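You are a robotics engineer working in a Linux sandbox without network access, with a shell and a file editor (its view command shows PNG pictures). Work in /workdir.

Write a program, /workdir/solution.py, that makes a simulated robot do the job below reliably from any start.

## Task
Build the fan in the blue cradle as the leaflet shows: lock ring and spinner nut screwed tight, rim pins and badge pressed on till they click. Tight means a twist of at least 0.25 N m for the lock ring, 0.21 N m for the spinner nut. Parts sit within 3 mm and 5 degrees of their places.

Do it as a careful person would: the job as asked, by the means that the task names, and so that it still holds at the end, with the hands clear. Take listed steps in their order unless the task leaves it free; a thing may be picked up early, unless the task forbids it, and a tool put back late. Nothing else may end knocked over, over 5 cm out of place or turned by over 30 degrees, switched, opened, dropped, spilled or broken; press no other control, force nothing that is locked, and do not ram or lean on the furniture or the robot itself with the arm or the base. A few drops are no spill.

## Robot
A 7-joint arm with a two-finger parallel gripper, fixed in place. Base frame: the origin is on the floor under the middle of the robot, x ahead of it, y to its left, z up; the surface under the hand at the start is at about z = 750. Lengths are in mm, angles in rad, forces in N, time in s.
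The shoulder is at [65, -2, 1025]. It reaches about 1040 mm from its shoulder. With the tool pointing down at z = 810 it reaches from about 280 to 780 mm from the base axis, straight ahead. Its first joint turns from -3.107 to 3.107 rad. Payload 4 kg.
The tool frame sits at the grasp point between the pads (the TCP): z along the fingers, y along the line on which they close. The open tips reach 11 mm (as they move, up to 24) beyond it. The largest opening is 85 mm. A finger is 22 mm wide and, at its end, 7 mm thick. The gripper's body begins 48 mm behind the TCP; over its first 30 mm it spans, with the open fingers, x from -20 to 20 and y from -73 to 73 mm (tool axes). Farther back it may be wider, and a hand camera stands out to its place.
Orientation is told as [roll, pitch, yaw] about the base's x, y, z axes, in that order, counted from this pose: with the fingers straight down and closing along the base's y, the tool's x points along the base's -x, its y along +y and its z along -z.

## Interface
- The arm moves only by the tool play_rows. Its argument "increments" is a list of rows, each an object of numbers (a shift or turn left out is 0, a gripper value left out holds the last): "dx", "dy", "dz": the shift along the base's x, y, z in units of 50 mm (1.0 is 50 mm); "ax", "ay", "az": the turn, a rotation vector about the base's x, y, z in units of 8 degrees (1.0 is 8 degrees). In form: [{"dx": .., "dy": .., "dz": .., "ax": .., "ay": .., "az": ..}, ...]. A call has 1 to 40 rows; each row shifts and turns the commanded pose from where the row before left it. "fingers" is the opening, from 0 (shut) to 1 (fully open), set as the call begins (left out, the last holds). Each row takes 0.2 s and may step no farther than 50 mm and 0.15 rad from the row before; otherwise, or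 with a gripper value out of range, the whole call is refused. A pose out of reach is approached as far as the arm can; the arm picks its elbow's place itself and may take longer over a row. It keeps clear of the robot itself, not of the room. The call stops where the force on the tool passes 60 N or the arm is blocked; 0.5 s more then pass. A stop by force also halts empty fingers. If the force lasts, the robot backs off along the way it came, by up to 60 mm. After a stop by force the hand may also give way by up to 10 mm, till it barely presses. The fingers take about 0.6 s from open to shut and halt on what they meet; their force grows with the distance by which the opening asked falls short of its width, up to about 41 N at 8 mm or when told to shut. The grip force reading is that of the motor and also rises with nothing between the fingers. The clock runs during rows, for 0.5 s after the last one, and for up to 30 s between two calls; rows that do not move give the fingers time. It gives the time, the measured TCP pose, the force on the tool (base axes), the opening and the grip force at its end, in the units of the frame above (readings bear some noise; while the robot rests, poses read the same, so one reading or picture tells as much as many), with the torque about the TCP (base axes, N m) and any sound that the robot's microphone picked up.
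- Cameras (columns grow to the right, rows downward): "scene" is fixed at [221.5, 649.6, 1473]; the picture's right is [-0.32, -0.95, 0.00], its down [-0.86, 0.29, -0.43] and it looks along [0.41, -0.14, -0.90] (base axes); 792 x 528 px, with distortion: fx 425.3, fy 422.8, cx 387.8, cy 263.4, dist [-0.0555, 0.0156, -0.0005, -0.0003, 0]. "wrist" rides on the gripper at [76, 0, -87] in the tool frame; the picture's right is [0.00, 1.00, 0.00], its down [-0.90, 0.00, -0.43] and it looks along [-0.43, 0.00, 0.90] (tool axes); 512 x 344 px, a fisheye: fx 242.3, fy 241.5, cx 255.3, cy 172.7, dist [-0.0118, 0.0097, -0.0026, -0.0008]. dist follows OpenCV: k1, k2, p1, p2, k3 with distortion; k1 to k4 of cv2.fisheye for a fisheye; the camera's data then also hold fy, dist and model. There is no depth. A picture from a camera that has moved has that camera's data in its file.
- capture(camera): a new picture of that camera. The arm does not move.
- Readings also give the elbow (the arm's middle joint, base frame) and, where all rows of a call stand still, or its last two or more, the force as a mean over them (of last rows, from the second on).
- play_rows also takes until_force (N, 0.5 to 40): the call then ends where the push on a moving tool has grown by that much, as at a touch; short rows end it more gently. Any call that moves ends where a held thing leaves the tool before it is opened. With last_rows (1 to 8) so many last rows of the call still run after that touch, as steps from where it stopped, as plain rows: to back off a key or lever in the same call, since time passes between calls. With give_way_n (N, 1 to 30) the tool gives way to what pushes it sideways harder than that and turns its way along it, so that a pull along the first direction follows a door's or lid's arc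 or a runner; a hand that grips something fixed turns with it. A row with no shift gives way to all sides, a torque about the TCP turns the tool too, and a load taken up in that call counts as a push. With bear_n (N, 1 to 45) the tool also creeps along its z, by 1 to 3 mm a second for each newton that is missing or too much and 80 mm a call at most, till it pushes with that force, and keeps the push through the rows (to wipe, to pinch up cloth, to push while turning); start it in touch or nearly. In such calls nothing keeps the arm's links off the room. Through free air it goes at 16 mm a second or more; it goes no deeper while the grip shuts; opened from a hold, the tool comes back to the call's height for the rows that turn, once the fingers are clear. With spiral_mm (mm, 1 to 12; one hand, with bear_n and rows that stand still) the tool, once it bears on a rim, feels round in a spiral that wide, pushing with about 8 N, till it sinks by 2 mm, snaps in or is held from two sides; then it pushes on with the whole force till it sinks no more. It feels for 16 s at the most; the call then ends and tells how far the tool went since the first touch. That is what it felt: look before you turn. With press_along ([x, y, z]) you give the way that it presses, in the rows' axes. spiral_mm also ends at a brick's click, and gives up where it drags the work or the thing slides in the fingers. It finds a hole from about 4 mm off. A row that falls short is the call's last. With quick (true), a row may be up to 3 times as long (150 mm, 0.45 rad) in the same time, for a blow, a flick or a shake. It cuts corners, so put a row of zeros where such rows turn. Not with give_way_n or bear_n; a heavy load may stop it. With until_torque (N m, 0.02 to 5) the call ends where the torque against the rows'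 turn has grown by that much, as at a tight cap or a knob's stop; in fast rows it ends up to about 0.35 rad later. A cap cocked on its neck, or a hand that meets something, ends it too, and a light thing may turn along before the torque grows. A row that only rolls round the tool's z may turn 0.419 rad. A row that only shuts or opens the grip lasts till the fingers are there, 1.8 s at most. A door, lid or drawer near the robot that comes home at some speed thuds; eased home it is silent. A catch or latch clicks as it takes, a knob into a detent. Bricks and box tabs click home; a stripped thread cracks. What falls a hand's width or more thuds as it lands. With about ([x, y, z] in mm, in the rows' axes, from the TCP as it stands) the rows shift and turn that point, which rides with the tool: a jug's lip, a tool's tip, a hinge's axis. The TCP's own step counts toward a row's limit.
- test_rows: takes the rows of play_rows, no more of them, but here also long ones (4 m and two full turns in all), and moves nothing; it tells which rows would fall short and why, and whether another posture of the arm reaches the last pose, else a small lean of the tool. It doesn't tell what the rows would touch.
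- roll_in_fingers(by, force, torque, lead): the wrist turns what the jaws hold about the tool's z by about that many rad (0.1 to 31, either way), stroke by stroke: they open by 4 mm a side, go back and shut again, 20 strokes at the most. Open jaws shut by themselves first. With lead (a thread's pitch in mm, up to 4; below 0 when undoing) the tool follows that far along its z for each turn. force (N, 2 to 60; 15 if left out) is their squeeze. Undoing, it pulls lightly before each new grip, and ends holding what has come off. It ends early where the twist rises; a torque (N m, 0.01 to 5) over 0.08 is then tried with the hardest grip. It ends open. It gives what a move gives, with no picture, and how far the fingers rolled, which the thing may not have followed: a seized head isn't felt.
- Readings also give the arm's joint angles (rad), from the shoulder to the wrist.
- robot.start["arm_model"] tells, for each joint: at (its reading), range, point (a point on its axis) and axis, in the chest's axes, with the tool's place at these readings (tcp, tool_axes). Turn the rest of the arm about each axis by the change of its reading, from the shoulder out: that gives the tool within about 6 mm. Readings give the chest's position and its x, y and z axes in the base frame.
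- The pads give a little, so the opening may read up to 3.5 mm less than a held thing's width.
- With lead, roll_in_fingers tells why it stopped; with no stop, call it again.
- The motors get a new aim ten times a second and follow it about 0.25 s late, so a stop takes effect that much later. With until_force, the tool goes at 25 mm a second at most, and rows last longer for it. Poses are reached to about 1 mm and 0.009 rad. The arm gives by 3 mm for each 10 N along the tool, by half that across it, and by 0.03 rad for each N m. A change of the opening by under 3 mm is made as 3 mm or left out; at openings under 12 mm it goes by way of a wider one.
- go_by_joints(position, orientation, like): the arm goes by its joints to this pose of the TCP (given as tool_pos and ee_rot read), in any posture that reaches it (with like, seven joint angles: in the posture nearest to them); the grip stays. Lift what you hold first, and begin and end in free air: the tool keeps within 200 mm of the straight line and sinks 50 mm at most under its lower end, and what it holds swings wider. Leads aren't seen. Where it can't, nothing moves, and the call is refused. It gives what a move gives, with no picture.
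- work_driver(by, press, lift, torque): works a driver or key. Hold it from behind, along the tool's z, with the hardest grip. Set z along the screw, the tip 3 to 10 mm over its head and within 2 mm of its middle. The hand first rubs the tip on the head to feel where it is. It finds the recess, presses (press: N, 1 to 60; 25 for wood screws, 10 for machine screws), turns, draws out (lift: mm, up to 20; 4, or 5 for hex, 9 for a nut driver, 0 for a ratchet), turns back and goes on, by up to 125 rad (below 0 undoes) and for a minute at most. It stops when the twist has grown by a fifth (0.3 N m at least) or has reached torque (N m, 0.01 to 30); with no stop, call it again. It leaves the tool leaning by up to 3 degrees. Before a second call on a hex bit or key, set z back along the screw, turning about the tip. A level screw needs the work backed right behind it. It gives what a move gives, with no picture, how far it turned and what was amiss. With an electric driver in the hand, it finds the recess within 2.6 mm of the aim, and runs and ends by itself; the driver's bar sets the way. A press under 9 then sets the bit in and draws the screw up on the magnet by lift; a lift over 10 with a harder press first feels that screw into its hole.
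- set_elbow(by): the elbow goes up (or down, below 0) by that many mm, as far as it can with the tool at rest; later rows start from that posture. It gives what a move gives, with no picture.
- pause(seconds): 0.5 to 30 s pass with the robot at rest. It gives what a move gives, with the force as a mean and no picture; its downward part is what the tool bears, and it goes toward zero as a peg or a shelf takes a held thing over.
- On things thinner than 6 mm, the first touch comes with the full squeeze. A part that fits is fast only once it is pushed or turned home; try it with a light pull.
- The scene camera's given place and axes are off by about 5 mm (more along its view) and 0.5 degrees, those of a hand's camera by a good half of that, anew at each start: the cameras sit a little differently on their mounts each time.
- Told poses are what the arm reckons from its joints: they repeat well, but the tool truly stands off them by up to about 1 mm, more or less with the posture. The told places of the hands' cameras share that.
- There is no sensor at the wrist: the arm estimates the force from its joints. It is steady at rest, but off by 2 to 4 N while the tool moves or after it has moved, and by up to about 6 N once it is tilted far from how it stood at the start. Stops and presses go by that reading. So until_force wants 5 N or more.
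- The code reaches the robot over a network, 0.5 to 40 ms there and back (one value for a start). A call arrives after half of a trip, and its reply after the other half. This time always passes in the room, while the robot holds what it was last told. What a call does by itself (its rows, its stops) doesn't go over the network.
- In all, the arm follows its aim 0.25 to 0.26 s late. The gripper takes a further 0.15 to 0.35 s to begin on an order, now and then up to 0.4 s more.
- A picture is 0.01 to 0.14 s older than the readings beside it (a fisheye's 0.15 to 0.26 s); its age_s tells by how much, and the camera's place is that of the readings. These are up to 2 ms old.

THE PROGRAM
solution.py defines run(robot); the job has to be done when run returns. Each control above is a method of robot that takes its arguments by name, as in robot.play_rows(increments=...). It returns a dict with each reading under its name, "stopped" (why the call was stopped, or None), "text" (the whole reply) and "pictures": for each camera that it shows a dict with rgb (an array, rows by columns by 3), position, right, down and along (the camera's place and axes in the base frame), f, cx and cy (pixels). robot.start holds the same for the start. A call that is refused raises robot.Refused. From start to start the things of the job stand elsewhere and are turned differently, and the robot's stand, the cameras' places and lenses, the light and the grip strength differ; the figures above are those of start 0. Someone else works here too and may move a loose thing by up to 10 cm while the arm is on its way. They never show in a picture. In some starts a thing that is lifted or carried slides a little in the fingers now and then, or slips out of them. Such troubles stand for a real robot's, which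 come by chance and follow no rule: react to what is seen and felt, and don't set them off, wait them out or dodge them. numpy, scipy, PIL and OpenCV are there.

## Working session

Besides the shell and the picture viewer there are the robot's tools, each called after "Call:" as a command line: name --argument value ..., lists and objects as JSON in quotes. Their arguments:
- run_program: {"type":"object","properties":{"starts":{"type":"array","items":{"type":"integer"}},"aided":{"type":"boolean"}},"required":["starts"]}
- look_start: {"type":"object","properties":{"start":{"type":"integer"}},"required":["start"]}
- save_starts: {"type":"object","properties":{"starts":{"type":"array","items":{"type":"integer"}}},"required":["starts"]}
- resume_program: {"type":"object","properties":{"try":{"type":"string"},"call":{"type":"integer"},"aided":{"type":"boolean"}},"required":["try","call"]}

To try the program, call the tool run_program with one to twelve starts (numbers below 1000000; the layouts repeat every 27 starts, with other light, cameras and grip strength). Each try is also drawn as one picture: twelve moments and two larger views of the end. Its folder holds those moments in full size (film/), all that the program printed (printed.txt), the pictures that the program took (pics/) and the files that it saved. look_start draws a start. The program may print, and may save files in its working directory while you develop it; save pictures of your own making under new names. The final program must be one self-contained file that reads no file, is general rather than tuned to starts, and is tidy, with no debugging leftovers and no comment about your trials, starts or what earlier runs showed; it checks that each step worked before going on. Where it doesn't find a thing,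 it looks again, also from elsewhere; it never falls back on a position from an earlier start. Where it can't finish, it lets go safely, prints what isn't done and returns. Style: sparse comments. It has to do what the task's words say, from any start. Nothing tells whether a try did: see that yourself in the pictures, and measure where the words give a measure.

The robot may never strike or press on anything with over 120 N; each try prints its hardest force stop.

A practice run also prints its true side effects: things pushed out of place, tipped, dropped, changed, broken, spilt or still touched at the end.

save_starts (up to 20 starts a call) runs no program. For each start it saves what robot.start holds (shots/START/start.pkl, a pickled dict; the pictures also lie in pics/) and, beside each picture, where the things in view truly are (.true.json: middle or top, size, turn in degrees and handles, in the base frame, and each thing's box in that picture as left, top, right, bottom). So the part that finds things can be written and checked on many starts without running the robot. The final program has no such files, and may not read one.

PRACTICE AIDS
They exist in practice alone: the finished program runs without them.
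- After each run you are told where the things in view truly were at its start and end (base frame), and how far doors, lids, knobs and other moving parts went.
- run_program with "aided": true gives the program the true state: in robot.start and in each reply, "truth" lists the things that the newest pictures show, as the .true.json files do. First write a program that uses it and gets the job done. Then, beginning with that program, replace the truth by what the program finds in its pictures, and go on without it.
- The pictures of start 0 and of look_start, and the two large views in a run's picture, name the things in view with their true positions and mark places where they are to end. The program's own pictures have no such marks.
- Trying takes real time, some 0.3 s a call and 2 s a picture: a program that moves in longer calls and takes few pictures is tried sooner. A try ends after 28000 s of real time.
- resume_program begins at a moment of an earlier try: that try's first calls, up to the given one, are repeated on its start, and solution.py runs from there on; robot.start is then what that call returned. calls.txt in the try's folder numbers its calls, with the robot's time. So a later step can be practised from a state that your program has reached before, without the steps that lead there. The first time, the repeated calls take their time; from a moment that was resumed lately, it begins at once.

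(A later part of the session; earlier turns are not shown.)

```bash
cd /workdir && cat src/g_job.py
```

```text
# ---------------------------------------------------------------- the job

SHAFT_TOP = 126.0
LEVELS = {MOTOR: 0, REAR_GUARD: 60, RING: 64, COLLAR: 80, IMPELLER: 90, NUT: 112, FRONT_GUARD: 100, BADGE: 158.2}
ENTRIES = {REAR_GUARD: 79, RING: 79, FRONT_GUARD: 104, BADGE: 164}
THREAD_LENGTH, THREAD_PITCH = 7.0, 1.25
RIM_SWAY, ARM_GIVE, YIELD = 5.8, 0.1, 0.2
# Heights over the seat and the pushes allowed there; a part that needs more is not in its hole.
GRIPPED_PUSH = (-2.5, 2.5, 6, 6.5), (30, 14, 13, 9.5)
FINGER_PUSHES = {PIN: ((3, 4), (36, 16)), BADGE: ((3, 4), (50, 16))}
SLIDE = (0.3, 0.3, 3, 0.005, 0.005, 0.005)
SAGS = {REAR_GUARD: (2, 1, 2, 0.05, 0.05, 0.03), FRONT_GUARD: (1, 1, 1, 0.03, 0.03, 0.05)}
TORQUES = {RING: 0.5, NUT: 0.42}
PROBES = [np.zeros(3), *(r * heading(a * DEG) for r, step in ((1.2, 90), (2.2, 45)) for a in range(0, 360, step))]
TWISTS = [(PROBES[0], a * DEG) for a in (2.5, -2.5, 5, -5)]


class Job(Handler):
    """The steps of the leaflet."""

    def __init__(self, robot):
        super().__init__(robot)
        self.foot, self.lugs, self.tight_lugs = None, [0, 2, 4, 1, 3, 5], set()
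        self.mishaps = Trouble, robot.Refused

    def one(self, kind):
        if not self.all(kind):
            self.find_missing()
        if not self.all(kind):
            raise Trouble(f"the {kind.name} was not found")
        return self.all(kind)[0]

    def lower(self, p, R, entry, slop=2.5, force=6.0):
        """Feels the held thing down to a pose, from where it begins to engage; tells whether it got there."""
        arm, tries = self.arm, [(probe, 0) for probe in PROBES]
        if self.held.kind is MOTOR:
            tries[1:1] = TWISTS
        for probe, twist in tries:
            arm.move(*tool_for(self.hold, p + probe + (entry + 2.5) * UP, spin(twist) @ R))
            arm.feel(-(entry + 2.5 + slop) * UP, force, 1.2)
            if not self.holding():
                raise Trouble(f"the {self.held.kind.name} left the fingers")
            high = self.held_pose()[0][2] - p[2]
            if high < slop:
                return True
            arm.shift(max(entry + 3 - high, 1) * UP, step=8, free=False)
        return False

    def outward(self, p):
        """From the fan's axis toward p, 1 long at the lugs."""
        return vec((p - self.foot)[:2], 0) / LUG_CIRCLE

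    def press(self, tip, p, limits, idle):
        """Pushes the tool's point `tip` down to p till something clicks; tells whether it did.

        To keep the push straight, the hand swings along as the fan tips in its cradle, makes up for the
        arm's outward give under load and yields to what side force is left.
        """
        arm, R, tipped = self.arm, self.arm.aim_R, 0.0
        aim, inward = arm.aim_p + R @ tip, unit(vec((arm.shoulder - p)[:2], 0))
        for _ in range(60):
            high, (*aside, push) = (arm.p + arm.R @ tip - p)[2], arm.force - idle
            if arm.clicked() or push > np.interp(high, *limits) or high < -14:
                break
            tipped = max(tipped, ramp(high, 6.5, 0.5) * (push > 2), ramp(push, 9, 13))
            aim = aim + vec(YIELD * (push > 9) * vec(aside), -1.0 if push > 19 else -1.6)
            sway = self.outward(p) * RIM_SWAY * tipped
            tilted = turn(np.cross(UP, sway) / 95) @ R
            if not arm.play([(aim + sway + ARM_GIVE * push * inward - tilted @ tip, tilted)], free=False):
                break
        return arm.clicked()

    def press_home(self, kind, top, side):
        """Presses a part that stands in its place with the shut fingertips; `top` is where its top is to end."""
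        arm, tip, top = self.arm, tip_reach(0) * UP, top + 4 * self.outward(top)
        R = max((attitude(side + a) for a in (0, np.pi)), key=lambda R: min(arm.ease(top - R @ tip, R), 0.2))
        arm.grip(0)
        self.travel(top + 20 * UP - R @ tip, R)
        arm.move(top + 8 * UP - R @ tip, step=6)
        clicked = self.press(tip, top, FINGER_PUSHES[kind], arm.force)
        arm.move(top + 3 * UP - R @ tip, R, step=5, free=False)
        arm.shift(25 * UP, step=14)
        return clicked

    def inspect(self, thing, pieces=None, slack=(2, 2, 3, 0.02, 0.02, 0.06)):
        """Measures a part of the fan from two sides; gives the quality of the fit."""
        arm, kind, views = self.arm, thing.kind, []
        arm.grip(85)
        outward = bearing(self.foot - arm.shoulder)
        sides = sorted((outward - 0.8, outward + 0.8), key=lambda side: -heading(side) @ arm.R[:, 0])
        height, lean = (235, 18 * DEG) if kind.radius > 100 else (max(thing.p[2] - BENCH, 120) + 50, 0)
        for side in sides:
            self.travel(vec(self.foot[:2], BENCH + height) - 60 * np.sin(lean) * heading(side), attitude(side, lean))
            views.append(self.look())
        slack = vec(slack[:5], slack[5] * (len(kind.turns) > 1))
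        thing.p, thing.R, quality = fit(views, pieces or kind.pieces, thing.p, thing.R, slack)
        return quality

    def sits(self, thing):
        """Whether a part is seen in its place on the fan."""
        thing.loose = False
        quality = self.inspect(thing)
        off = thing.p - self.foot - LEVELS[thing.kind] * UP
        if quality < 0.2 or norm(off[:2]) > 4 or not -4 < off[2] < 2.5 or thing.tilt > 4 * DEG:
            return False
        if thing.kind is not REAR_GUARD:
            self.foot = vec((self.foot + 0.6 * off)[:2], self.foot[2])
        return True

    def placed(self, thing):
        """Whether a part is in its place already, as it may be after a fall or a step that broke off."""
        guess = Thing(thing.kind, self.foot + LEVELS[thing.kind] * UP, spin(thing.yaw))
        if norm(thing.p - guess.p) > 15 or not self.sits(guess):
            return False
        thing.p, thing.R, thing.loose = guess.p, guess.R, False
        return True

    def confirm(self, thing):
        if not self.sits(thing) and not self.sits(thing):
            raise Trouble(f"the {thing.kind.name} does not sit in its place")

    def racked(self):
        return [pin for pin in self.all(PIN) if not pin.loose and pin.p[2] < BENCH + 30]

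    def stand_pin(self, p, R):
        """Puts the held pin into a hole of the rack, right down, since a pin that is let fall may jump out."""
        pin, rack = self.held, self.rack
        self.travel(*tool_for(self.hold, p + 27 * UP, R))
        seen, _, quality = fit([self.look()], RACK.pieces, rack.p, rack.R, (1, 1, 1, 0, 0, 0), (3, 2, 2))
        if not self.lower(p + (seen - rack.p) * (quality > 0.3), R, 11, 3, 5):
            raise Trouble("the pin did not go into the rack")
        self.release()
        pin.p, pin.R, pin.loose = p, rack.R, False
        if not self.locate(pin):
            self.seek(pin)
            raise Trouble("the pin did not stay in the rack")

    def rack_pin(self, pin):
        """Stands a lying pin in the rack, where it can be taken from above."""
        holes = [hole for hole in (self.rack.p + self.rack.R @ h for h in RACK_HOLES)
                 if all(norm(other.p - hole) > 5 for other in self.racked())]
        goals = [(hole, spin(a)) for hole in holes for a in SIDES]
        p, R = self.fetch(pin, standing_grip, goals, ignore=[self.rack])
        if not self.check_hold((0.4, 0.2, 0.4, 0.02, 0.02, 0.02)):
            raise Trouble("the pin sits badly in the fingers")
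        self.stand_pin(p, R)

    def rack_pins(self):
        """Racks all the pins that can be reached for now."""
        for _ in range(3):
            for pin in sorted((pin for pin in self.all(PIN) if pin.loose), key=lambda pin: norm(pin.p - self.arm.p)):
                self.attempt(self.rack_pin, pin)

    def clear_way(self):
        """Moves parts aside that could not be taken once the guard overhangs them."""
        fan = [Thing(FAN, self.cradle.p, self.cradle.R)]
        for thing in self.things:
            if thing.loose and thing.kind.radius < 100 and norm(thing.p - self.cradle.p) < 260:
                good_grips = standing_grip if thing.kind is PIN else grips
                if all(self.comfort(g.p, g.R, g.opening, [thing], fan) < 1.5 for g in good_grips(thing)):
                    self.move(thing, good_grips, fan)

    def fit_motor(self):
        motor, self.foot = self.one(MOTOR), self.cradle.p + 10 * UP
        if self.placed(motor):
            return
        p, R = self.fetch(motor, grips, [(self.foot, self.cradle.R @ spin(a * DEG)) for a in (90, -90)])
        self.travel(*tool_for(self.hold, p + 44 * UP, R))
        self.check_hold((*SLIDE[:5], 0.08), 2.0)
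        if not self.lower(p, R, 27, 9, 8):
            raise Trouble("the motor did not go into the cradle")
        self.release(75)
        self.confirm(motor)

    def put_on(self, kind, turns, rest=0.0):
        """Lowers a part over the shaft, to `rest` above its final place."""
        thing, arm = self.one(kind), self.arm
        place = self.foot + (LEVELS[kind] + rest) * UP
        clear = max(SHAFT_TOP, ENTRIES.get(kind, 0), 135 * (kind is FRONT_GUARD)) + 16 - LEVELS[kind] - rest
        p, R = self.fetch(thing, grips, [(place, spin(a)) for a in turns], ignore=self.fixed(), rise=clear * UP)
        self.travel(*tool_for(self.hold, p + clear * UP, R))
        if kind not in SAGS:
            self.check_hold(SLIDE, 2.0)
        elif not self.check_hold(SAGS[kind]):
            raise Trouble(f"the {kind.name} sits badly in the fingers")
        entry = ENTRIES.get(kind, SHAFT_TOP) - LEVELS[kind] - rest
        arm.move(*tool_for(self.hold, p + clear * UP, R), step=8)
        arm.move(*tool_for(self.hold, p + (entry + 4) * UP, R), step=8, until_force=8)
        if not self.lower(p, R, entry):
            raise Trouble(f"the {kind.name} did not go on")
        return thing

    def slide_on(self, kind, turns=SIDES[::2], rest=0.0):
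        if not self.placed(self.one(kind)):
            thing = self.put_on(kind, turns, rest)
            self.release(40 if kind in (FRONT_GUARD, BADGE) else 70)
            self.confirm(thing)

    def roll(self, thing, by, **options):
        """Screws the part between the fingers on or off; tells why that stopped early, if it did."""
        arm, lead = self.arm, np.sign(by) * THREAD_PITCH
        reply = arm.note(self.robot.roll_in_fingers(by=by, force=20, lead=lead, **options))
        arm.resync()
        arm.opening = arm.width
        thing.p = thing.p - UP * abs(reply["fingers rolled"]) / (2 * np.pi) * lead
        return reply["stopped"]

    def screw_on(self, kind):
        thing, arm, seat = self.one(kind), self.arm, self.foot + LEVELS[kind] * UP
        if thing.loose or not self.locate(thing):
            self.put_on(kind, SIDES[::2], THREAD_LENGTH)
            thing.p, thing.R = self.held_pose()
            self.held, thing.loose = None, False
        else:
            p, R = tool_for(self.hold, thing.p, thing.R)
            arm.grip(self.grasp.opening)
            self.travel(p + 70 * UP, R)
            arm.feel(p - arm.aim_p, 7, 3)
        for _ in range(5):
            stopped = self.roll(thing, 31.0, torque=TORQUES[kind])
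            if stopped:
                break
            # The strokes swing the elbow aside, so each round starts from the same stance.
            stance = arm.polar(*tool_for(self.hold, thing.p, thing.R))
            arm.play(arm.arc(arm.polar(arm.p, arm.R, arm.reply["joint angles"][6]), stance))
            arm.raise_elbow()
        tight = "torque asked for" in str(stopped)
        if tight and thing.p[2] > seat[2] + 3:
            # A stop before the seat means that it is cocked.
            self.roll(thing, -12.0)
            tight = False
        arm.grip(self.grasp.opening)
        arm.shift((70 if kind is RING else 40) * UP, step=14)
        if not (self.sits(thing) or self.sits(thing)) or not tight:
            raise Trouble(f"the {kind.name} did not get tight")

    def fit_rear_guard(self):
        self.slide_on(REAR_GUARD, self.one(MOTOR).yaw + np.arange(6) * SIXTH)

    def fit_front_guard(self):
        rear = self.one(REAR_GUARD)
        if self.one(FRONT_GUARD).loose:
            self.inspect(rear, REAR_GUARD.pieces[2:], (1, 1, 1, 0.01, 0.01, 0.06))
        self.slide_on(FRONT_GUARD, rear.yaw + np.arange(6) * SIXTH)

    def next_pin(self):
        """The racked pin that is easiest to take."""
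        if not self.racked():
            self.find_missing()
            self.rack_pins()
        if not self.racked():
            raise Trouble("no pin is at hand")
        return max(self.racked(), key=lambda pin: max((worth for worth, _ in self.ranked(pin, racked_grips(pin))), default=-9))

    def insert_pin(self, lug, hole):
        """Brings a pin into a lug and pushes as hard as the fingers can hold it."""
        arm, guard, pin = self.arm, self.one(FRONT_GUARD), self.next_pin()
        _, R = self.fetch(pin, racked_grips, [(hole, spin(guard.yaw + a)) for a in SIDES])
        self.travel(*tool_for(self.hold, hole + 28 * UP, R))
        seen, _, quality = fit([self.look()], FRONT_GUARD.pieces[3 + lug::6], guard.p, guard.R, (2, 2, 0.4, 0, 0, 0), (6, 4, 3, 2, 2))
        for probe in PROBES[:5]:
            spot = hole + (seen - guard.p) * (quality > 0.4) + probe
            arm.move(*tool_for(self.hold, spot + 13 * UP, R), step=8)
            idle = arm.force
            # Circling lets the stem find the tab's hole and draw it over the lug's.
            circle = [spot + max(5.5, 11 - i) * UP + 0.9 * heading(i * SIXTH) * (3 < i < 16) for i in range(17)]
            arm.play([tool_for(self.hold, p, R) for p in circle], free=False)
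            clicked = self.press(self.hold[0], spot, GRIPPED_PUSH, idle)
            entered = self.held_pose()[0][2] < spot[2] - 1.5
            stays = clicked or entered and lug in self.tight_lugs
            arm.move(*tool_for(self.hold, spot + (-1.5 if clicked else 3 if stays else 14) * UP, R), step=5, free=False)
            if stays:
                self.release()
                pin.p, pin.R = spot + 5 * UP * (not clicked), R
                return pin
            if entered:
                self.tight_lugs.add(lug)
                break
        self.stand_pin(pin.p, pin.R)
        raise Trouble("a pin did not go into its hole")

    def fit_pin(self):
        arm, guard, lug = self.arm, self.one(FRONT_GUARD), self.lugs.pop(0)
        self.lugs.append(lug)
        hole, arm.sounds = guard.p + guard.R @ vec(LUG_CIRCLE * heading(lug * SIXTH)[:2], 4), ""
        pin = self.insert_pin(lug, hole)
        if not arm.clicked() and not self.press_home(PIN, vec(pin.p[:2], hole[2] + 11), guard.yaw + lug * SIXTH):
            self.seek(pin)
            raise Trouble("a pin did not click")
        pin.p[2] = hole[2]
        self.lugs.remove(lug)

    def fit_badge(self):
        self.arm.sounds = ""
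        self.slide_on(BADGE, rest=1.0)
        if not self.arm.clicked() and not self.press_home(BADGE, self.foot + (LEVELS[BADGE] + 11) * UP, bearing(self.arm.R[:, 0])):
            raise Trouble("the badge did not click")

    def recover(self):
        """Frees the hand, lays down what it holds and looks for what it has lost."""
        arm, thing = self.arm, self.held
        arm.rest()
        arm.resync()
        if thing and not self.holding():
            self.release(0)
        for _ in range(8):
            if self.clearance(arm.p, arm.R) < 10:
                arm.feel(20 * UP, 12, 4)
        with contextlib.suppress(*self.mishaps):
            if self.held:
                self.lay_down()
        if self.held:
            arm.feel((BENCH - arm.p[2]) * UP, 6, 5)
            self.release()
        with contextlib.suppress(*self.mishaps):
            if thing:
                self.seek(thing)

    def attempt(self, step, *details):
        """Runs a step; if it fails, clears up and tells why."""
        try:
            step(*details)
        except self.mishaps as trouble:
            self.recover()
            return str(trouble)
        return None

    def build(self):
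        steps = [("finding the parts", self.survey), ("racking the pins", self.rack_pins), ("motor", self.fit_motor),
                 ("racking the last pins", self.rack_pins), ("clearing the cradle's surroundings", self.clear_way),
                 ("rear guard", self.fit_rear_guard), ("lock ring", self.screw_on, RING),
                 ("shaft collar", self.slide_on, COLLAR), ("impeller", self.slide_on, IMPELLER),
                 ("spinner nut", self.screw_on, NUT), ("front guard", self.fit_front_guard),
                 *((f"rim pin {n + 1}", self.fit_pin) for n in range(6)), ("badge", self.fit_badge)]
        failures = 0
        while steps and failures < 5:
            trouble = self.attempt(*steps[0][1:])
            steps, failures = (steps, failures + 1) if trouble else (steps[1:], 0)
        self.arm.feel(HOVER * UP, 10, 10)
        print(f"Stopped: {trouble}. Not done: {', '.join(step[0] for step in steps)}." if steps else "The fan is built.")


def run(robot):
    Job(robot).build()
```

```bash
cd /workdir && cat src/d_parts.py
```

```text
# ---------------------------------------------------------------- the parts

PALE, BLACK, GOLD, RUST, HOLE = (1, -0.3, 0), (0.3, -1, -0.8), (1, 0, -0.6), (1, 0, -0.3), (-1, -0.3, 0)
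SIXTH = np.pi / 3
SIDES = np.arange(0, 360, 15) * DEG
LUG_CIRCLE = 114.0


def sixfold(points, mix, **options):
    return [Piece(points @ spin(i * SIXTH).T, mix, **options) for i in range(6)]


def drum(radius, low, high):
    return radius, radius, radius, low, high


class Kind:
    """A sort of thing.

    pieces: its outlines; bulk: rounded prisms that hold it; marks: its colours as seen from above;
    period: the turn after which it looks the same, if it is not round; pinch: width, height and opening.
    """

    def __init__(self, name, pieces, bulk, marks=(), period=0, pinch=(0, 0, 0)):
        self.name, self.pieces, self.bulk, self.marks = name, pieces, np.array(bulk, float), marks
        self.turns = np.arange(0, max(period, 1), 4) * DEG
        self.width, self.level, self.opening = pinch
        self.radius = np.hypot(*(self.bulk[:, :2] - self.bulk[:, 2:3]).T).max() + self.bulk[:, 2].max()
        self.height, self.length = self.bulk[:, 4].max(), np.ptp(self.bulk[:, 3:])
        self.middle = self.bulk[0, 3:].mean()
        self.skin = np.vstack([rounded(x, y, r, np.linspace(low, high, int(high - low) // 25 + 2))
                               for x, y, r, low, high in bulk])


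MOTOR = Kind(
    "motor",
    [Piece(rounded(27.8, 24.8, 7.8, (0, 60)), (0.6, -1, -0.5)),
     Piece(rings((18.3, 60), (18.3, 63.2), count=6), (1, 1, 1), solid=False, keep=lambda p, n: p[:, 2] < 62),
     Piece(rings((13.6, 63), (13.6, 79)), (1, 1, 1), solid=False, keep=lambda p, n: p[:, 2] > 70, weight=0.4),
     Piece(rings((4, 79), (4, 126), count=12), None)],
    [(28, 25, 7, 0, 60), drum(14, 60, 79), drum(8, 79, 126)],
    [("dark", around(np.vstack([patch((21, 26), (-18, 18), 60), patch((-20, 20), (20, 23), 60)]), 2), True),
     ("white", disc(7, 12, 75), True)], 180, (27.5, 65, 50))
REAR_GUARD = Kind(
    "rear guard",
    [Piece(rings((36, 0), (36, 4)), BLACK, solid=False),
     Piece(rings((18.2, 1.7), count=6), (-0.3, 1, 0.8), solid=False, weight=2),
     Piece(rings((105.7, 31.5), (105.7, 39.7), count=72), BLACK),
     *sixfold(block((105, 121.8), (-10.6, 10.6), (31.5, 43.5)), BLACK, weight=2)],
    [drum(60, 0, 12), drum(100, 10, 32), drum(122, 31, 41)],
    [("dark", disc(101, 105, 36), True), ("dark", disc(22, 34, 4), True), ("dark", disc(0, 12, 4), False),
     ("dark", around(patch((108, 120), (-8, 8), 40), 6), True)], 60, (6, 30, 26))
RING = Kind(
    "lock ring",
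    [Piece(rings((24.5, 0), (24.5, 14)), PALE), Piece(rings((14.05, 14)), HOLE, solid=False)],
    [drum(25, 0, 14)],
    [("white", disc(16, 22, 14), True), ("white", disc(33, 39, 7), False), ("white", disc(0, 4, 14), False)],
    pinch=(49, 2.5, 66))
COLLAR = Kind(
    "shaft collar",
    [Piece(rings((8.7, 10)), GOLD, solid=False), Piece(rings((4.2, 10)), HOLE, solid=False),
     Piece(rings((8.8, 0), (8.8, 10)), BLACK, solid=False, keep=lambda p, n: p[:, 2] < 1, weight=0.4)],
    [drum(9, 0, 10)],
    [("yellow", disc(5, 8, 10), True), ("yellow", disc(13, 18, 7), False)], pinch=(17.5, 2, 30))
BLADE = np.array([(x, y, 11.7 + 0.2 * y - 0.04 * x) for x, y in (
    (33, 24), (49, 46.5), (60, 50.7), (70, 46.5), (79.5, 36), (86, 20), (87.5, 4.5), (82.5, -13.5), (72, -24.5),
    (58, -27), (41, -22))])
IMPELLER = Kind(
    "impeller",
    [Piece(rings((20.9, 21.8)), RUST, solid=False), Piece(rings((4.2, 21.8)), HOLE, solid=False, weight=3),
     *[Piece(BLADE @ spin(2 * i * SIXTH).T, RUST, solid=False, keep=lambda p, n: norm(p[:, :2]) > 44, weight=0.2)
       for i in range(3)]],
    [drum(90, 0, 22)],
    [("orange", disc(8, 19, 22), True), ("orange", around(patch((50, 78), (-16, 38), 12), 3), True),
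     ("orange", around(patch((50, 78), (-9, 9), 12) @ spin(-71 * DEG), 3), False)], 120, (41.5, 12.5, 50))
NUT = Kind(
    "spinner nut", [Piece(rings((14.4, 0), (14.4, 18.3), (11.5, 22)), BLACK)], [drum(15, 0, 22)],
    [("dark", disc(0, 11, 14), True), ("dark", disc(22, 28, 7), False)], pinch=(29.5, 5, 44))
FRONT_GUARD = Kind(
    "front guard",
    [Piece(rings((21.8, 42), (21.8, 57.3)), BLACK), Piece(rings((6.5, 57), (6.5, 64), count=12), None),
     Piece(rings((105.3, 0), (105.3, 8), count=72), BLACK, solid=False, keep=lambda p, n: p[:, 2] < 1, weight=0.3),
     *sixfold(block((108, 122), (-7.5, 7.5), (4,)), (1, 0, 0), solid=False, weight=2,
              keep=lambda p, n: norm(p[:, :2]) > 111),
     *sixfold(rings((2.65, 4), count=16) + vec(LUG_CIRCLE, 0, 0), (-1, 0, 0), solid=False, weight=2)],
    [drum(122, 0, 4), drum(105.5, 0, 20), drum(92, 20, 36), drum(66, 36, 44), drum(22, 42, 64)],
    [("dark", disc(101, 105, 4), True), ("dark", disc(9, 19, 57), True),
     ("bench", around(patch((109, 120), (-5, 5), 4), 6), False)], 60, (43.5, 46, 64))
PIN = Kind(
    "rim pin",
    [Piece(rings((6.4, 0), (6.4, 10.9), count=24), GOLD),
     Piece(rings((2.4, 0), (2.4, -9.2), (1.3, -10.7), count=12), GOLD, weight=2)],
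    [drum(6.5, 0, 11), drum(2.5, -11, 0)],
    [("yellow", disc(0, 5, 7), True), ("yellow", disc(19, 24, 7), False)], pinch=(13, 1.8, 22))
BADGE = Kind(
    "badge",
    [Piece(rings((20.8, 0), (20.8, 9.8), (19.8, 11)), GOLD),
     Piece(rings((13.2, 11)), (1, 0.5, 0), solid=False), Piece(rings((14.8, 11)), (-1, -0.5, 0), solid=False)],
    [drum(21, 0, 11)],
    [("yellow", disc(0, 18, 11), True), ("yellow", disc(26, 32, 7), False)], pinch=(41.5, 2, 58))
PARTS = {IMPELLER: 1, REAR_GUARD: 1, FRONT_GUARD: 1, MOTOR: 1, BADGE: 1, RING: 1, NUT: 1, COLLAR: 1, PIN: 6}
HOLLOW = IMPELLER, REAR_GUARD, FRONT_GUARD
# The outline of a small part on its side, and the hole that shows when it is upside down.
FALLEN = {RING: RING.pieces[:1], COLLAR: [Piece(rings((8.75, 0), (8.75, 10)), GOLD)],
          NUT: [NUT.pieces[0], Piece(rings((4.2, 0)), HOLE, solid=False, weight=2)],
          BADGE: [BADGE.pieces[0], Piece(rings((7, 0)), HOLE, solid=False, weight=2)]}
SIDE_MARKS = {MOTOR: [("dark", rounded(24, 21, 5, (4, 30)), True)],
              REAR_GUARD: [("dark", disc(126, 131, 36), False)], FRONT_GUARD: [("dark", disc(126, 131, 4), False)]}

RACK_AT = vec(-170, 0, 0)
RACK_HOLES = [vec(0, 34 * (i - 2.5), 16) for i in range(6)]
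RACK = Kind(
    "rack",
    [Piece(rounded(15.15, 100.1, 5, (16,)), (0, -0.5, 1), solid=False),
     *[Piece(rings((2.4, 0), count=16) + hole, (0, 0, -1), solid=False, weight=3) for hole in RACK_HOLES]],
    [(15.2, 100.2, 5, 0, 16)])
CRADLE = Kind(
    "cradle",
    [Piece(block((-37.35, 37.35), (-40.35, 40.35), (10, 36)), (-1, 0, 1)),
     Piece(rounded(60, 65, 10.7, (0, 10)), PALE, solid=False, keep=lambda p, n: p[:, 2] > 5)],
    [(60, 65, 10, 0, 10), (55, 60, 6, 10, 14), (37.5, 40.5, 1, 10, 36)],
    [("blue", around(np.vstack([patch((29, 35), (-36, 36), 36), patch((-33, 33), (32, 38), 36)]), 2), True),
     ("blue", patch((-11, 11), (-95, 95), 16) + RACK_AT, True), ("white", around(patch((-50, 50), (50, 60), 10), 2), True)],
    360)
LEAFLET = Kind(
    "leaflet", [], [(100, 215, 1, 0, 300)],
    [("white", patch((4, 14), (-200, 200), 10), True), ("bench", patch((-20, -8), (-200, 200), 0), True),
     ("bench", np.vstack([patch((0, 16), (230, 250), 0), patch((0, 16), (-250, -230), 0)]), True)])
FAN = Kind("fan", [], [drum(60, 0, 82), drum(124, 80, 130), drum(92, 130, 146), drum(66, 146, 180)])


class Thing:
    def __init__(self, kind, p, R):
        self.kind, self.p, self.R = kind, p, R
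        self.loose = kind in PARTS

    @property
    def middle(self):
        return self.p + self.kind.middle * self.R[:, 2]

    @property
    def yaw(self):
        return bearing(self.R[:, 1]) - np.pi / 2

    @property
    def tilt(self):
        return np.arccos(np.clip(self.R[2, 2], -1, 1))

    @property
    def tumbled(self):
        return self.loose and self.kind is not PIN and (self.tilt > DEG or self.p[2] > BENCH + 1)

    @property
    def lift(self):
        return self.p[2] + (self.kind.skin @ self.R[2]).min() - BENCH

    @property
    def pieces(self):
        fallen = self.kind in FALLEN and self.tilt > 45 * DEG
        return FALLEN[self.kind][:1 + (self.tilt > 135 * DEG)] if fallen else self.kind.pieces

    def distance(self, points):
        local = ((points - self.p) @ self.R)[:, None]
        half, radius, (low, high) = self.kind.bulk[:, :2], self.kind.bulk[:, 2], self.kind.bulk[:, 3:].T
        q = np.abs(local[..., :2]) - half + radius[:, None]
        aside = norm(np.maximum(q, 0)) + np.minimum(q.max(-1), 0) - radius
        above = np.maximum(low - local[..., 2], local[..., 2] - high)
        return (np.hypot(np.maximum(aside, 0), np.maximum(above, 0)) + np.minimum(np.maximum(aside, above), 0)).min(1)


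def resting(kind, spot, yaw, tilt=0.0):
    """The pose of a thing on the bench with its middle over `spot` and its foot tipped toward `yaw`."""
    R = spin(yaw) @ turn([0, -tilt, 0])
    return vec((spot - kind.middle * R[:, 2])[:2], BENCH - (kind.skin @ R[2]).min()), R


def fit_resting(views, kind, spot, yaw, tilt=0.0):
    """Fits a thing that lies on the bench; gives the fit's quality and the thing."""
    def pose(x):
        return resting(kind, spot + vec(x[:2], 0), yaw + x[2], tilt + x[3])

    slack = [4, 4, 0.2 * (len(kind.turns) > 1 or np.sin(tilt) > 0.02), 0.12 * (abs(wrap(tilt, np.pi / 2)) > 0.02)]
    pieces = Thing(kind, *pose(np.zeros(4))).pieces
    x, quality = solve(lambda x: [(view, pieces, *pose(x)) for view in views], slack, (6, 4, 3, 2, 2))
    return quality, Thing(kind, *pose(x))


def fit_freely(views, thing):
    p, R, quality = fit(views, thing.pieces, thing.p, thing.R, (6, 6, 8, 0.2, 0.2, 0.2), (8, 6, 4, 3, 2, 2),
                        pivot=thing.middle)
    return quality, Thing(thing.kind, p, R)


def recognise(views, kind, spot, yaw, propped=False, fallen=False):
    """The best of the ways in which a thing may lie at a spot; a pin may be propped up on a neighbour."""
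    def worth(found):
        quality, thing = found
        if kind is not PIN:
            return quality
        return quality + np.mean([view.overlap(kind.pieces, thing.p, thing.R, "yellow") for view in views])

    def best(stances):
        return max((fit_resting(views, kind, spot, *stance) for stance in stances), key=worth)

    if kind is not PIN:
        upright = best([(yaw + a * DEG,) for a in ((-12, 0, 12, 78, 90, 102) if kind is MOTOR else (0,))])
        other = fit_freely(views, upright[1]) if kind in HOLLOW and upright[0] < 0.55 else upright
        if fallen and kind in FALLEN and upright[0] < 0.8:
            other = best([(a, np.pi / 2) for a in SIDES[::2]] + [(0, np.pi)] * (len(FALLEN[kind]) > 1))
        return other if other[0] > upright[0] + 0.15 else upright
    flat = best([(a, np.pi / 2) for a in SIDES[::2]])
    yaw = flat[1].yaw
    raised = best([(yaw, np.pi)] + [(yaw + a, 115 * DEG) for a in (-0.3, 0, 0.3) if propped])
    return raised if worth(raised) > worth(flat) + 0.08 and raised[1].tilt > 100 * DEG else flat


def hunt(views, kind, place, allowed):
    """Searches round a place for a thing in any attitude; gives candidates as (worth, thing)."""
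    chance, lift = np.random.default_rng(len(views)), kind.middle * UP
    marks = [(colour, points - lift, wanted) for colour, points, wanted in kind.marks + SIDE_MARKS.get(kind, [])]
    if kind in FALLEN:
        marks = [(marks[0][0], (kind.skin - lift) * scale, scale < 1) for scale in (0.85, 2)]
    places = vec(place[:2], BENCH) + chance.uniform((-170, -170, 5), (170, 170, 180), (20000, 3))
    angles = chance.uniform(0, (360, 60 if kind in HOLLOW else 180 if kind is BADGE else 100, 360), places.shape)
    turns = Rotation.from_euler("zyz", angles, degrees=True).as_matrix()
    best = np.argsort(-colour_fit(views, marks, places, turns, 4) * allowed(places))[:100]
    for spread in np.geomspace(14, 0.8, 16):
        steps = (chance.normal(0, spread, (100, 40, 6)) * (np.arange(40) > 0)[:, None]).reshape(-1, 6)
        places = places[best].repeat(40, 0) + steps[:, :3]
        turns = Rotation.from_rotvec(steps[:, 3:] / max(kind.radius, 40)).as_matrix() @ turns[best].repeat(40, 0)
        scores = colour_fit(views, marks, places, turns, spread / 4) * allowed(places)
        best = scores.reshape(100, 40).argmax(1) + 40 * np.arange(100)
    for i in sorted(best, key=lambda i: -scores[i])[:30]:
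        quality, thing = fit_freely(views, Thing(kind, places[i] - turns[i] @ lift, turns[i]))
        middle = thing.middle[None]
        yield quality * (colour_fit(views, marks, middle, thing.R[None], 0.2) * allowed(middle))[0], thing


def loft(*sections):
    """Points on a solid given by rectangles (x0, x1, y0, y1, z)."""
    points = []
    for a, b in zip(sections, sections[1:]):
        for x0, x1, y0, y1, z in np.linspace(a, b, int(abs(a[4] - b[4])) // 12 + 2):
            xs, ys = np.linspace(x0, x1, int(x1 - x0) // 7 + 2), np.linspace(y0, y1, int(y1 - y0) // 12 + 2)
            points += [block(xs, (y0, y1) if points else ys, (z,)), block((x0, x1), ys, (z,))]
    return np.unique(np.vstack(points), axis=0)


HAND_BODY = np.vstack([
    loft((-20, 20, -20, 20, -48), (-28, 28, -34, 34, -78)), loft((66, 97, -17, 17, -79), (40, 99, -20, 20, -120)),
    loft((35, 82, -46, 46, -132), (35, 82, -46, 46, -167)), loft((-59, -30, -21, 21, -79), (-59, -30, -21, 21, -121)),
    rings(*((39 if z > -160 else 50, z) for z in range(-85, -370, -25)), count=16)])


@functools.lru_cache(maxsize=None)
def hand_skin(width):
    """Points all over the hand, in tool axes."""
    gap, tip = width / 2, tip_reach(width)
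    finger = loft((-11, 11, gap, gap + 8, tip), (-11, 11, gap, gap + 13, tip - 12), (-11, 11, gap, gap + 15, tip - 37),
                  (-20, 20, gap + 1, gap + 31, tip - 42), (-20, 20, 15, 58 + 0.35 * gap, -66), (-20, 20, 15, 60, -85))
    return np.vstack([finger, finger * [1, -1, 1], HAND_BODY])


def pinch(spot, side, lean, width):
    """The tool's pose with the pads' lowest edge at `spot`, shut on something that wide."""
    R = attitude(side, lean)
    edge = vec(-np.clip(lean / 0.06, -9, 9), 0, tip_reach(width))
    return spot - R @ edge + UP * (11 - abs(edge[0])) * abs(np.sin(lean)), R
```

```bash
cd /workdir && cat src/b_arm.py && cat dev/x11.py dev/spy2.py dev/dbg.py dev/sum.sh dev/drops.sh dev/sl.sh
```

```text
# ---------------------------------------------------------------- the arm

class Arm:
    """Moves the tool and keeps track of the pose last commanded."""

    def __init__(self, robot):
        self.robot = robot
        model, chest = robot.start["arm_model"], vec(robot.start["chest position"])
        points = np.array(model["point"])
        self.shoulder = chest + vec(points[0, :2], points[1, 2])
        self.links = [norm(points[3] - points[1]), norm(points[5] - points[3]), norm(model["tcp"] - points[5])]
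        self.longest = sum(self.links[:2]) - 8
        self.opening, self.sounds, self.missed = 85.0, "", []
        self.note(robot.start)
        self.resync()

    def note(self, reply):
        self.reply = reply
        self.p = vec(reply["tool_pos"])
        self.R = Rotation.from_euler("xyz", reply["ee_rot"]).as_matrix() @ DOWN_POSE
        self.force = vec(reply.get("mean force", reply["force"]))
        self.width = reply["width"]
        self.sounds += str(reply.get("heard", ""))
        return reply

    def clicked(self):
        """Whether something has clicked home and not come off again since `sounds` was cleared."""
        return max(self.sounds.rfind("snap"), self.sounds.rfind("click")) > self.sounds.rfind("pop")

    def resync(self):
        self.aim_p, self.aim_R, self.samples = self.p.copy(), self.R.copy(), 1

    @staticmethod
    def rows(p, R, poses):
        rows = []
        for q, Q in poses:
            step = vec((q - p) / 50, rotvec(Q @ R.T) / (8 * DEG))
            rows.append(dict(zip(("dx", "dy", "dz", "ax", "ay", "az"), map(float, step))))
            p, R = q, Q
        return rows

    def play(self, poses, width=None, free=True, **options):
        """Runs through the poses; tells whether the last one was reached without a stop."""
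        if width is not None:
            self.opening = float(np.clip(width, 0, 85))
            options["fingers"] = self.opening / 85
        for i in range(0, len(poses), 40):
            part = poses[i:i + 40]
            reply = self.note(self.robot.play_rows(increments=self.rows(self.aim_p, self.aim_R, part), **options))
            if reply["stopped"] or "out of reach" in reply["text"]:
                self.resync()
                return False
            self.aim_p, self.aim_R = part[-1]
        miss = self.p - self.aim_p
        if free and norm(miss) > 4:
            self.resync()
            return False
        if free:
            self.samples += 1
            share = max(1 / self.samples, 0.1)
            self.aim_p = self.aim_p + share * miss
            self.aim_R = turn(share * rotvec(self.R @ self.aim_R.T)) @ self.aim_R
        return True

    @staticmethod
    def line(p, R, q, Q, step=45.0):
        swing = rotvec(Q @ R.T)
        count = int(max(1, np.ceil(norm(q - p) / step), np.ceil(norm(swing) / 0.14)))
        return [(p + (q - p) * t, turn(swing * t) @ R) for t in np.arange(1, count + 1) / count]

    def move(self, p, R=None, step=45.0, **options):
        R = self.aim_R if R is None else R
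        return self.play(self.line(self.aim_p, self.aim_R, vec(p), R, step), **options)

    def shift(self, by, step=45.0, **options):
        return self.move(self.aim_p + by, step=step, **options)

    def feel(self, by, force=6.0, step=2.0):
        """Moves till something is touched; tells whether it was."""
        by = vec(by)
        return not self.shift(by, step=max(step, norm(by) / 39), until_force=force, free=False)

    def grip(self, width):
        if width != self.opening:
            self.play([(self.aim_p, self.aim_R)], width=width, free=False)

    def rest(self, seconds=0.5):
        self.note(self.robot.pause(seconds=seconds))

    def span(self, p, R):
        return norm(p - self.links[2] * R[:, 2] - self.shoulder)

    def posture(self, p, R):
        """The joint angles for a pose with the elbow straight up, and the wrist's distance."""
        upper, fore, hand = self.links
        d = p - hand * R[:, 2] - self.shoulder
        span = norm(d)
        out = unit(vec(d[:2], 0))
        rise = np.arcsin(d[2] / span) + np.arccos(np.clip((upper ** 2 + span ** 2 - fore ** 2) / (2 * upper * span), -1, 1))
        along = unit(d - upper * (np.cos(rise) * out + np.sin(rise) * UP))
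        hinge = np.cross(UP, out)
        under = np.cross(hinge, along)
        roll = wrap(np.arctan2(R[:, 2] @ hinge, R[:, 2] @ under), np.pi)
        bend = np.arctan2(R[:, 2] @ (np.cos(roll) * under + np.sin(roll) * hinge), R[:, 2] @ along)
        axis = np.cos(roll) * hinge - np.sin(roll) * under
        twist = np.arctan2(axis @ R[:, 0], -axis @ R[:, 1])
        return vec(bearing(out), np.pi / 2 - rise, 0, rise - np.arctan2(along[2], along @ out), -roll, bend, twist), span

    def ease(self, p, R):
        """How comfortably a pose is reached: below 0 it is not, 1 is plenty."""
        if any(norm(p - q) < 25 and norm(rotvec(R @ Q.T)) < 0.3 for q, Q in self.missed):
            return -1.0
        q, span = self.posture(p, R)
        unflipped = (q[5] * np.cos(q[4]) - 0.2 * abs(q[5] * np.sin(q[4])) + 0.06) / 0.25
        return min(1.0, (sum(self.links[:2]) - 10 - span) / 40, (span - 238) / 40, (2.1 - abs(q[0])) / 0.2,
                   (1.98 - abs(q[5])) / 0.2, (2.85 - abs(q[6])) / 0.3, unflipped)

    def polar(self, p, R, roll=None):
        d = p - self.shoulder
        azimuth = bearing(d)
        local = spin(-azimuth) @ R
        axis = np.cross(-UP, local[:, 2])
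        lean = unit(axis) * np.arctan2(norm(axis), -local[2, 2])
        roll = self.posture(p, R)[0][6] if roll is None else roll
        return vec(azimuth, norm(d[:2]), p[2], lean[:2], roll + wrap(bearing((turn(-lean) @ local)[:, 0]) - roll))

    def from_polar(self, c):
        p = vec(self.shoulder[:2], c[2]) + c[1] * heading(c[0])
        return p, spin(c[0]) @ turn(vec(c[3:5], 0)) @ attitude(c[5])

    def arc(self, a, b, step=45.0):
        """Poses from a to b, both as polar() gives them, round the robot's base."""
        d = b - a
        length = norm(vec(d[0] * max(a[1], b[1]), d[1:3]))
        swing = abs(d[0] + d[5]) + norm(d[3:5]) + abs(d[0]) * max(norm(a[3:5]), norm(b[3:5]))
        count = int(np.ceil(max(length / step, swing / 0.135) - 1e-3))
        return [self.from_polar(a + d * t / count) for t in range(1, count + 1)]

    def raise_elbow(self):
        """Undoes the elbow's drift to the side, unless it is about to stand over the shoulder."""
        q = self.posture(self.p, self.R)[0]
        if abs((self.reply["elbow"] - self.shoulder) @ heading(q[0] + np.pi / 2)) > 45 and abs(q[1]) > 0.15:
            self.note(self.robot.set_elbow(by=200))
            self.resync()
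_attempt = Job.attempt
def attempt(self, step, *a):
    if step.__name__ == 'rack_pin': return _attempt(self, step, *a)
    name = step.__name__ + ''.join(_show(x).replace(' ', '') for x in a) + (str(7 - len(self.lugs)) if step.__name__ == 'fit_pin' else '')
    log('>> STEP', name, 't', self.robot.last['time']); r = _attempt(self, step, *a)
    if not r: checkpoint(self, name)
    return r
Job.attempt = attempt
trace(Job, 'rack_pin', 'fit_motor', 'put_on', 'confirm', 'sits', 'screw_on', 'fit_pin', 'fit_badge', 'clear_way', 'survey', 'lay_down')
def finish(job):
    if job.robot.truth and job.foot is not None:
        job.look()
        for t in job.robot.truth:
            if t['name'] != 'leaflet': log('   END', t['name'], rel(vec(t['centre'])), t['yaw'], t['tilt'])
def run(robot):
    job = Job(Spy(robot))
    try:
        job.build()
    except Exception:
        log(_tb.format_exc()); print(_tb.format_exc()[-300:])
    finish(job)
TRUE = {'fan motor': MOTOR, 'dished rear guard': REAR_GUARD, 'shaft collar': COLLAR, 'small impeller': IMPELLER, 'small front guard': FRONT_GUARD,
        'lock ring': RING, 'spinner nut': NUT, 'centre badge': BADGE, 'rim pin': PIN, 'leaflet': LEAFLET}
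_J = [None]
def rel(p): c = _J[0].cradle; return ((p - c.p) @ c.R).round(1) if c else p
def _show(x):
    if isinstance(x, Thing): return f'{x.kind.name}@{rel(x.p)}y{x.yaw / DEG:.0f}t{x.tilt / DEG:.0f}'
    if isinstance(x, Kind): return x.name
    if isinstance(x, Grip): return f'grip(side {bearing(x.R[:, 0]) / DEG:.0f} lean {np.arccos(-x.R[2, 2].clip(-1, 1)) / DEG:.0f} cost {x.cost:.1f})'
    if isinstance(x, (tuple, list)): return '(' + ' '.join(filter(None, map(_show, x[:8]))) + ')' if len(x) < 14 else ''
    if isinstance(x, np.ndarray): return str(rel(x) if x.shape == (3,) and x[2] > 700 else x) if x.ndim == 1 else ''
    if isinstance(x, (float, np.floating)): return f'{x:.2f}'
    return str(x) if isinstance(x, (str, int, bool, np.bool_)) or x is None else ''
def trace(cls, *names):
    for name in names:
        def wrap_(f, name=name):
            @functools.wraps(f)
            def g(self, *a, **k):
                _J[0] = self; t = _time.process_time(); args = _show(a)
                try: r = f(self, *a, **k)
                except Trouble as e:
                    log(f'{name}{args} TROUBLE {e}'); raise
                log(f'{name}{args} -> {_show(r)} [{_time.process_time() - t:.1f}s]'); return r
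            return g
        if hasattr(cls, name): setattr(cls, name, wrap_(getattr(cls, name)))
trace(Job, 'find_cradle', 'rescue', 'search', 'seek', 'plan', 'plan_move', 'put_down', 'recover', 'lower', 'inspect', 'press')
_recognise, _fit = recognise, fit
def recognise(views, kind, spot, yaw, *a):
    q, t = _recognise(views, kind, spot, yaw, *a)
    if len(views) == 1 and norm(views[0].eye - spot) < 280:
        log(f'  seen {_show(t)} q{q:.2f} moved {(t.middle - spot)[:2]}'); snap(views[0], [(kind.pieces, t.p, t.R)], kind.name)
    return q, t
def fit(views, pieces, p, R, slack, *a, **k):
    p2, R2, q = _fit(views, pieces, p, R, slack, *a, **k)
    if slack[0] == 6: return p2, R2, q
    name = [n for n, kd in _KINDS.items() if kd.pieces and any(x is y for x in pieces for y in kd.pieces)]
    ax = k.get('axes', a[1] if len(a) > 1 else _J[0].cradle.R)
    log(f'  fit {name[0] if name else ""} at {rel(p2)} d{(p2 - p) @ ax} r{rotvec(R2 @ R.T) @ ax / DEG} q{q:.2f} -> s{_shot[0] + 1}'); snap(views[0], [(pieces, p2, R2)], 'fit ' + (name[0] if name else ''))
    return p2, R2, q
def truth_near(job, p, r=30):
    for t in job.robot.truth or []:
        if norm(vec(t['centre']) - p) < r: log('   TRUTH', t['name'], rel(vec(t['centre'])), t['yaw'], t['tilt'], t['foot_top_z'])
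def slip(self):
    p, R = self.held_pose(); k = self.held.kind
    c = p + R @ vec((-6.3, 4.6) if k is IMPELLER else (0, 0), 0 if k is PIN else k.height / 2)
    ts = [t for t in self.robot.truth or [] if TRUE.get(t['name']) is k]
    if ts:
        t = min(ts, key=lambda t: norm(vec(t['centre']) - c)); d = (vec(t['centre']) - c) @ self.arm.R * ([0, 0, 1] if k is IMPELLER else [1, 1, .3] if k is REAR_GUARD else 1)
        log(f"   HOLD {k.name} truth-believed (tool) {d.round(1)} tilt {t['tilt']} vs {np.arccos(R[2, 2].clip(-1, 1)) / DEG:.0f}", 'SLID' if norm(d) > 2.5 else '')
_check = Job.check_hold
def check_hold(self, *a):
    p = self.held_pose()[0]; r = _check(self, *a)
    log(f'   check_hold {self.held.kind.name} -> {r} changed {norm(self.held_pose()[0] - p):.1f}', 'ADOPTED' if len(a) > 1 and norm(self.held_pose()[0] - p) > 1.9 else ''); slip(self); return r
Job.check_hold = check_hold
_press = Job.press
def press(self, tip, p, limit, idle, *w):
    arm = self.arm; out = self.outward(p); out = unit(out) if norm(out) > .5 else vec(1, 0, 0); ax = np.array([out, np.cross(UP, out), UP]); rows = []; move = Arm.play
    def note(): rows.append('%.1f,%.1f,%.1f:%.0f,%.0f,%.0f' % (*ax @ (arm.p + arm.R @ tip - p), *ax @ (arm.force - idle * [1, 1, 0])))
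    def spy(*a, **k): r = move(*a, **k); note(); return r
    note(); Arm.play = spy
    try: return _press(self, tip, p, limit, idle, *w)
    finally: Arm.play = move; log(f'   PRESS idle {idle[2]:.0f}', ' '.join(rows))
Job.press = press
_release = Job.release
def release(self, *a):
    if self.held.kind is PIN and self.robot.truth:
        p = self.held_pose()[0]; ts = [t for t in self.robot.truth if t['name'] == 'rim pin' and norm(vec(t['centre']) - p) < 6 and t['tilt'] < 20]
        if ts and p[2] < 790: log('   GAP', ts[0]['centre'][2] - 766, round(p[2] - 766, 1), round(self.arm.force[2], 1))
    return _release(self, *a)
Job.release = release


# ==== dev helpers
import pickle as _pk, time as _time, json as _json, os as _os, traceback as _tb
np.set_printoptions(precision=2, suppress=True, linewidth=200)
_LOG = open('log.txt', 'w')
def log(*a):
    print(*a, file=_LOG, flush=True)
def dump(name, obj):
    _pk.dump(obj, open(name + '.pkl', 'wb'))
_KEYS = ('time', 'tool_pos', 'ee_rot', 'force', 'wrist_torque', 'width', 'grip_force', 'joint angles', 'elbow', 'chest position', 'chest axes', 'truth')
class Spy:
    def __init__(self, robot, n=0):
        self._r, self.n, self.start, self.Refused = robot, n, robot.start, robot.Refused
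        self.truth = robot.start.get('truth'); self.last = robot.start
    def __getattr__(self, name):
        f = getattr(self._r, name)
        def call(**k):
            self.n += 1
            try: r = f(**k)
            except self.Refused as e:
                log(f'  #{self.n} {name} REFUSED {e}'); raise
            if r.get('truth'): self.truth = r['truth']
            if 'tool_pos' in r: self.last = r
            extra = [l for l in r['text'].split('\n') if l.split(':')[0] not in _KEYS and not l.startswith(('mean force', 'picture', 'wrist', 'scene', 'joints allow'))]
            opts = {a: (round(b, 2) if isinstance(b, float) else b) for a, b in k.items() if a not in ('increments', 'like', 'position', 'orientation')}
            if name != 'capture' and (name != 'pause' or extra):
                log(f"  #{self.n} {name[:4]}{len(k.get('increments', ''))or''} {opts or ''} t{r.get('time')} p{r.get('tool_pos')} f{r.get('mean force', r.get('force'))} m{r.get('wrist_torque')} q{[round(x, 1) for x in r.get('joint angles', [])[:3]]} w{r.get('width')} g{r.get('grip_force')}", ' | '.join(extra)[:400])
            return r
        return call
_KINDS = {k.name: k for k in list(globals().values()) if isinstance(k, Kind)}
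class _P(_pk.Pickler):
    def persistent_id(self, o):
        if isinstance(o, Kind): return o.name
        if isinstance(o, Spy): return '@robot'
class _U(_pk.Unpickler):
    def persistent_load(self, i): return self.robot if i == '@robot' else _KINDS[i]
    def find_class(self, m, n): return globals()[n] if n in globals() and isinstance(globals()[n], type) else super().find_class(m, n)
def _flat(o, seen):
    if isinstance(o, Kind): return ('@kind', o.name)
    if isinstance(o, Spy): return ('@robot',)
    if isinstance(o, View): return None
    if isinstance(o, tuple) and o and o[0] is Trouble: return ('@mishaps',)
    if type(o).__name__ in globals() and hasattr(o, '__dict__') and not isinstance(o, np.ndarray):
        if id(o) not in seen:
            seen[id(o)] = None; seen[id(o)] = (type(o).__name__, {k: _flat(v, seen) for k, v in o.__dict__.items()})
        return ('@obj', id(o))
    if isinstance(o, list): return [_flat(v, seen) for v in o]
    if isinstance(o, dict): return {k: _flat(v, seen) for k, v in o.items() if k not in ('pictures',) and not isinstance(k, Kind)}
    return o
def checkpoint(job, name):
    seen = {}; root = _flat(job, seen)
    dump('ck_' + name, (root, seen, job.robot.n, job.robot.last['time'])); log(f'== checkpoint {name} call {job.robot.n} t={job.robot.last["time"]}')
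def restore(robot, folder, name):
    root, seen, n, t = _pk.load(open(f'/workdir/runs/{folder}/ck_{name}.pkl', 'rb'))
    spy = Spy(robot, n); objs = {i: object.__new__(globals()[c]) for i, (c, _) in seen.items()}
    def un(o):
        if isinstance(o, tuple) and o and isinstance(o[0], str):
            if o[0] == '@kind': return _KINDS[o[1]]
            if o[0] == '@robot': return spy
            if o[0] == '@mishaps': return Trouble, robot.Refused
            if o[0] == '@obj': return objs[o[1]]
        if isinstance(o, list): return [un(v) for v in o]
        if isinstance(o, dict): return {k: un(v) for k, v in o.items()}
        return o
    for i, (c, d) in seen.items(): objs[i].__dict__.update(un(d))
    log('restored', name, n, t, robot.start.get('time'))
    return un(root)
_shot = [0]
def snap(view, items, tag, scale=2):
    im = cv2.resize(np.clip(view.rgb[..., ::-1], 0, 255).astype(np.uint8), None, fx=scale, fy=scale, interpolation=cv2.INTER_CUBIC)
    for pieces, p, R in items:
        m = edge_matches(view, pieces, p, R, 2)
        for a, b in zip(view.project(m[:, :3] @ R.T + p), m):
            ok = b[7] > .5 and abs((a - b[3:5]) @ b[5:7]) < .9
            cv2.circle(im, tuple(np.round(((a + .5) * scale - .5) * 8).astype(int)), 6, (0, 0, 255) if ok else (255, 0, 255), -1, cv2.LINE_AA, 3)
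    _shot[0] += 1
    cv2.imwrite(f's{_shot[0]:02d}_{tag.replace(" ", "_")}.jpg', im)
#!/bin/bash
# one summary per run folder
for d in /workdir/runs/$1*; do echo "=== $(basename $d): $(tail -1 $d/printed.txt | cut -c1-200)"; grep -E "TROUBLE|SLID|ADOPTED|Error|REFUSED|heard: [^s]|^seek|^(sits|press|lower).*-> False|left the| slid " $d/log.txt | grep -v "^rack_pin.*cannot be reached" | sed -E 's/ +/ /g; s/\[ /[/g; s/\. / /g; s/ \]/]/g; s/ m\[[^]]*\]//; s/truth-believed \(tool\)//' | cut -c1-${2:-170} | uniq -c | sed -E 's/^ +1 //' | head -${3:-14}; done
#!/bin/bash
for d in /workdir/runs/$1*; do echo "=== $(basename $d): $(tail -1 $d/printed.txt | cut -c1-60)"; grep -E "TROUBLE|DROP|LIES|^tumbles|Error|REFUSED" $d/log.txt | grep -vE "on purpose|^rack_pin.*cannot be" | sed -E 's/ +/ /g; s/\[ /[/g; s/\. / /g; s/ \]/]/g; s/^[a-z_]+\(.*TROUBLE/ !/; s/array//; s/stopped on the way.*held thing left.*/REAL SLIP/' | cut -c1-${2:-110} | uniq -c | sed -E 's/^ +1 //' | head -${3:-30} | tr '\n' '|' | sed 's/| DROP/\n DROP/g'; echo; done
#!/bin/bash
sed -E 's/ m\[[^]]*\]//; s/ q\[[^]]*\]//; s/: the force on the tool.*//; s/ +/ /g' | cut -c1-${1:-150}
```

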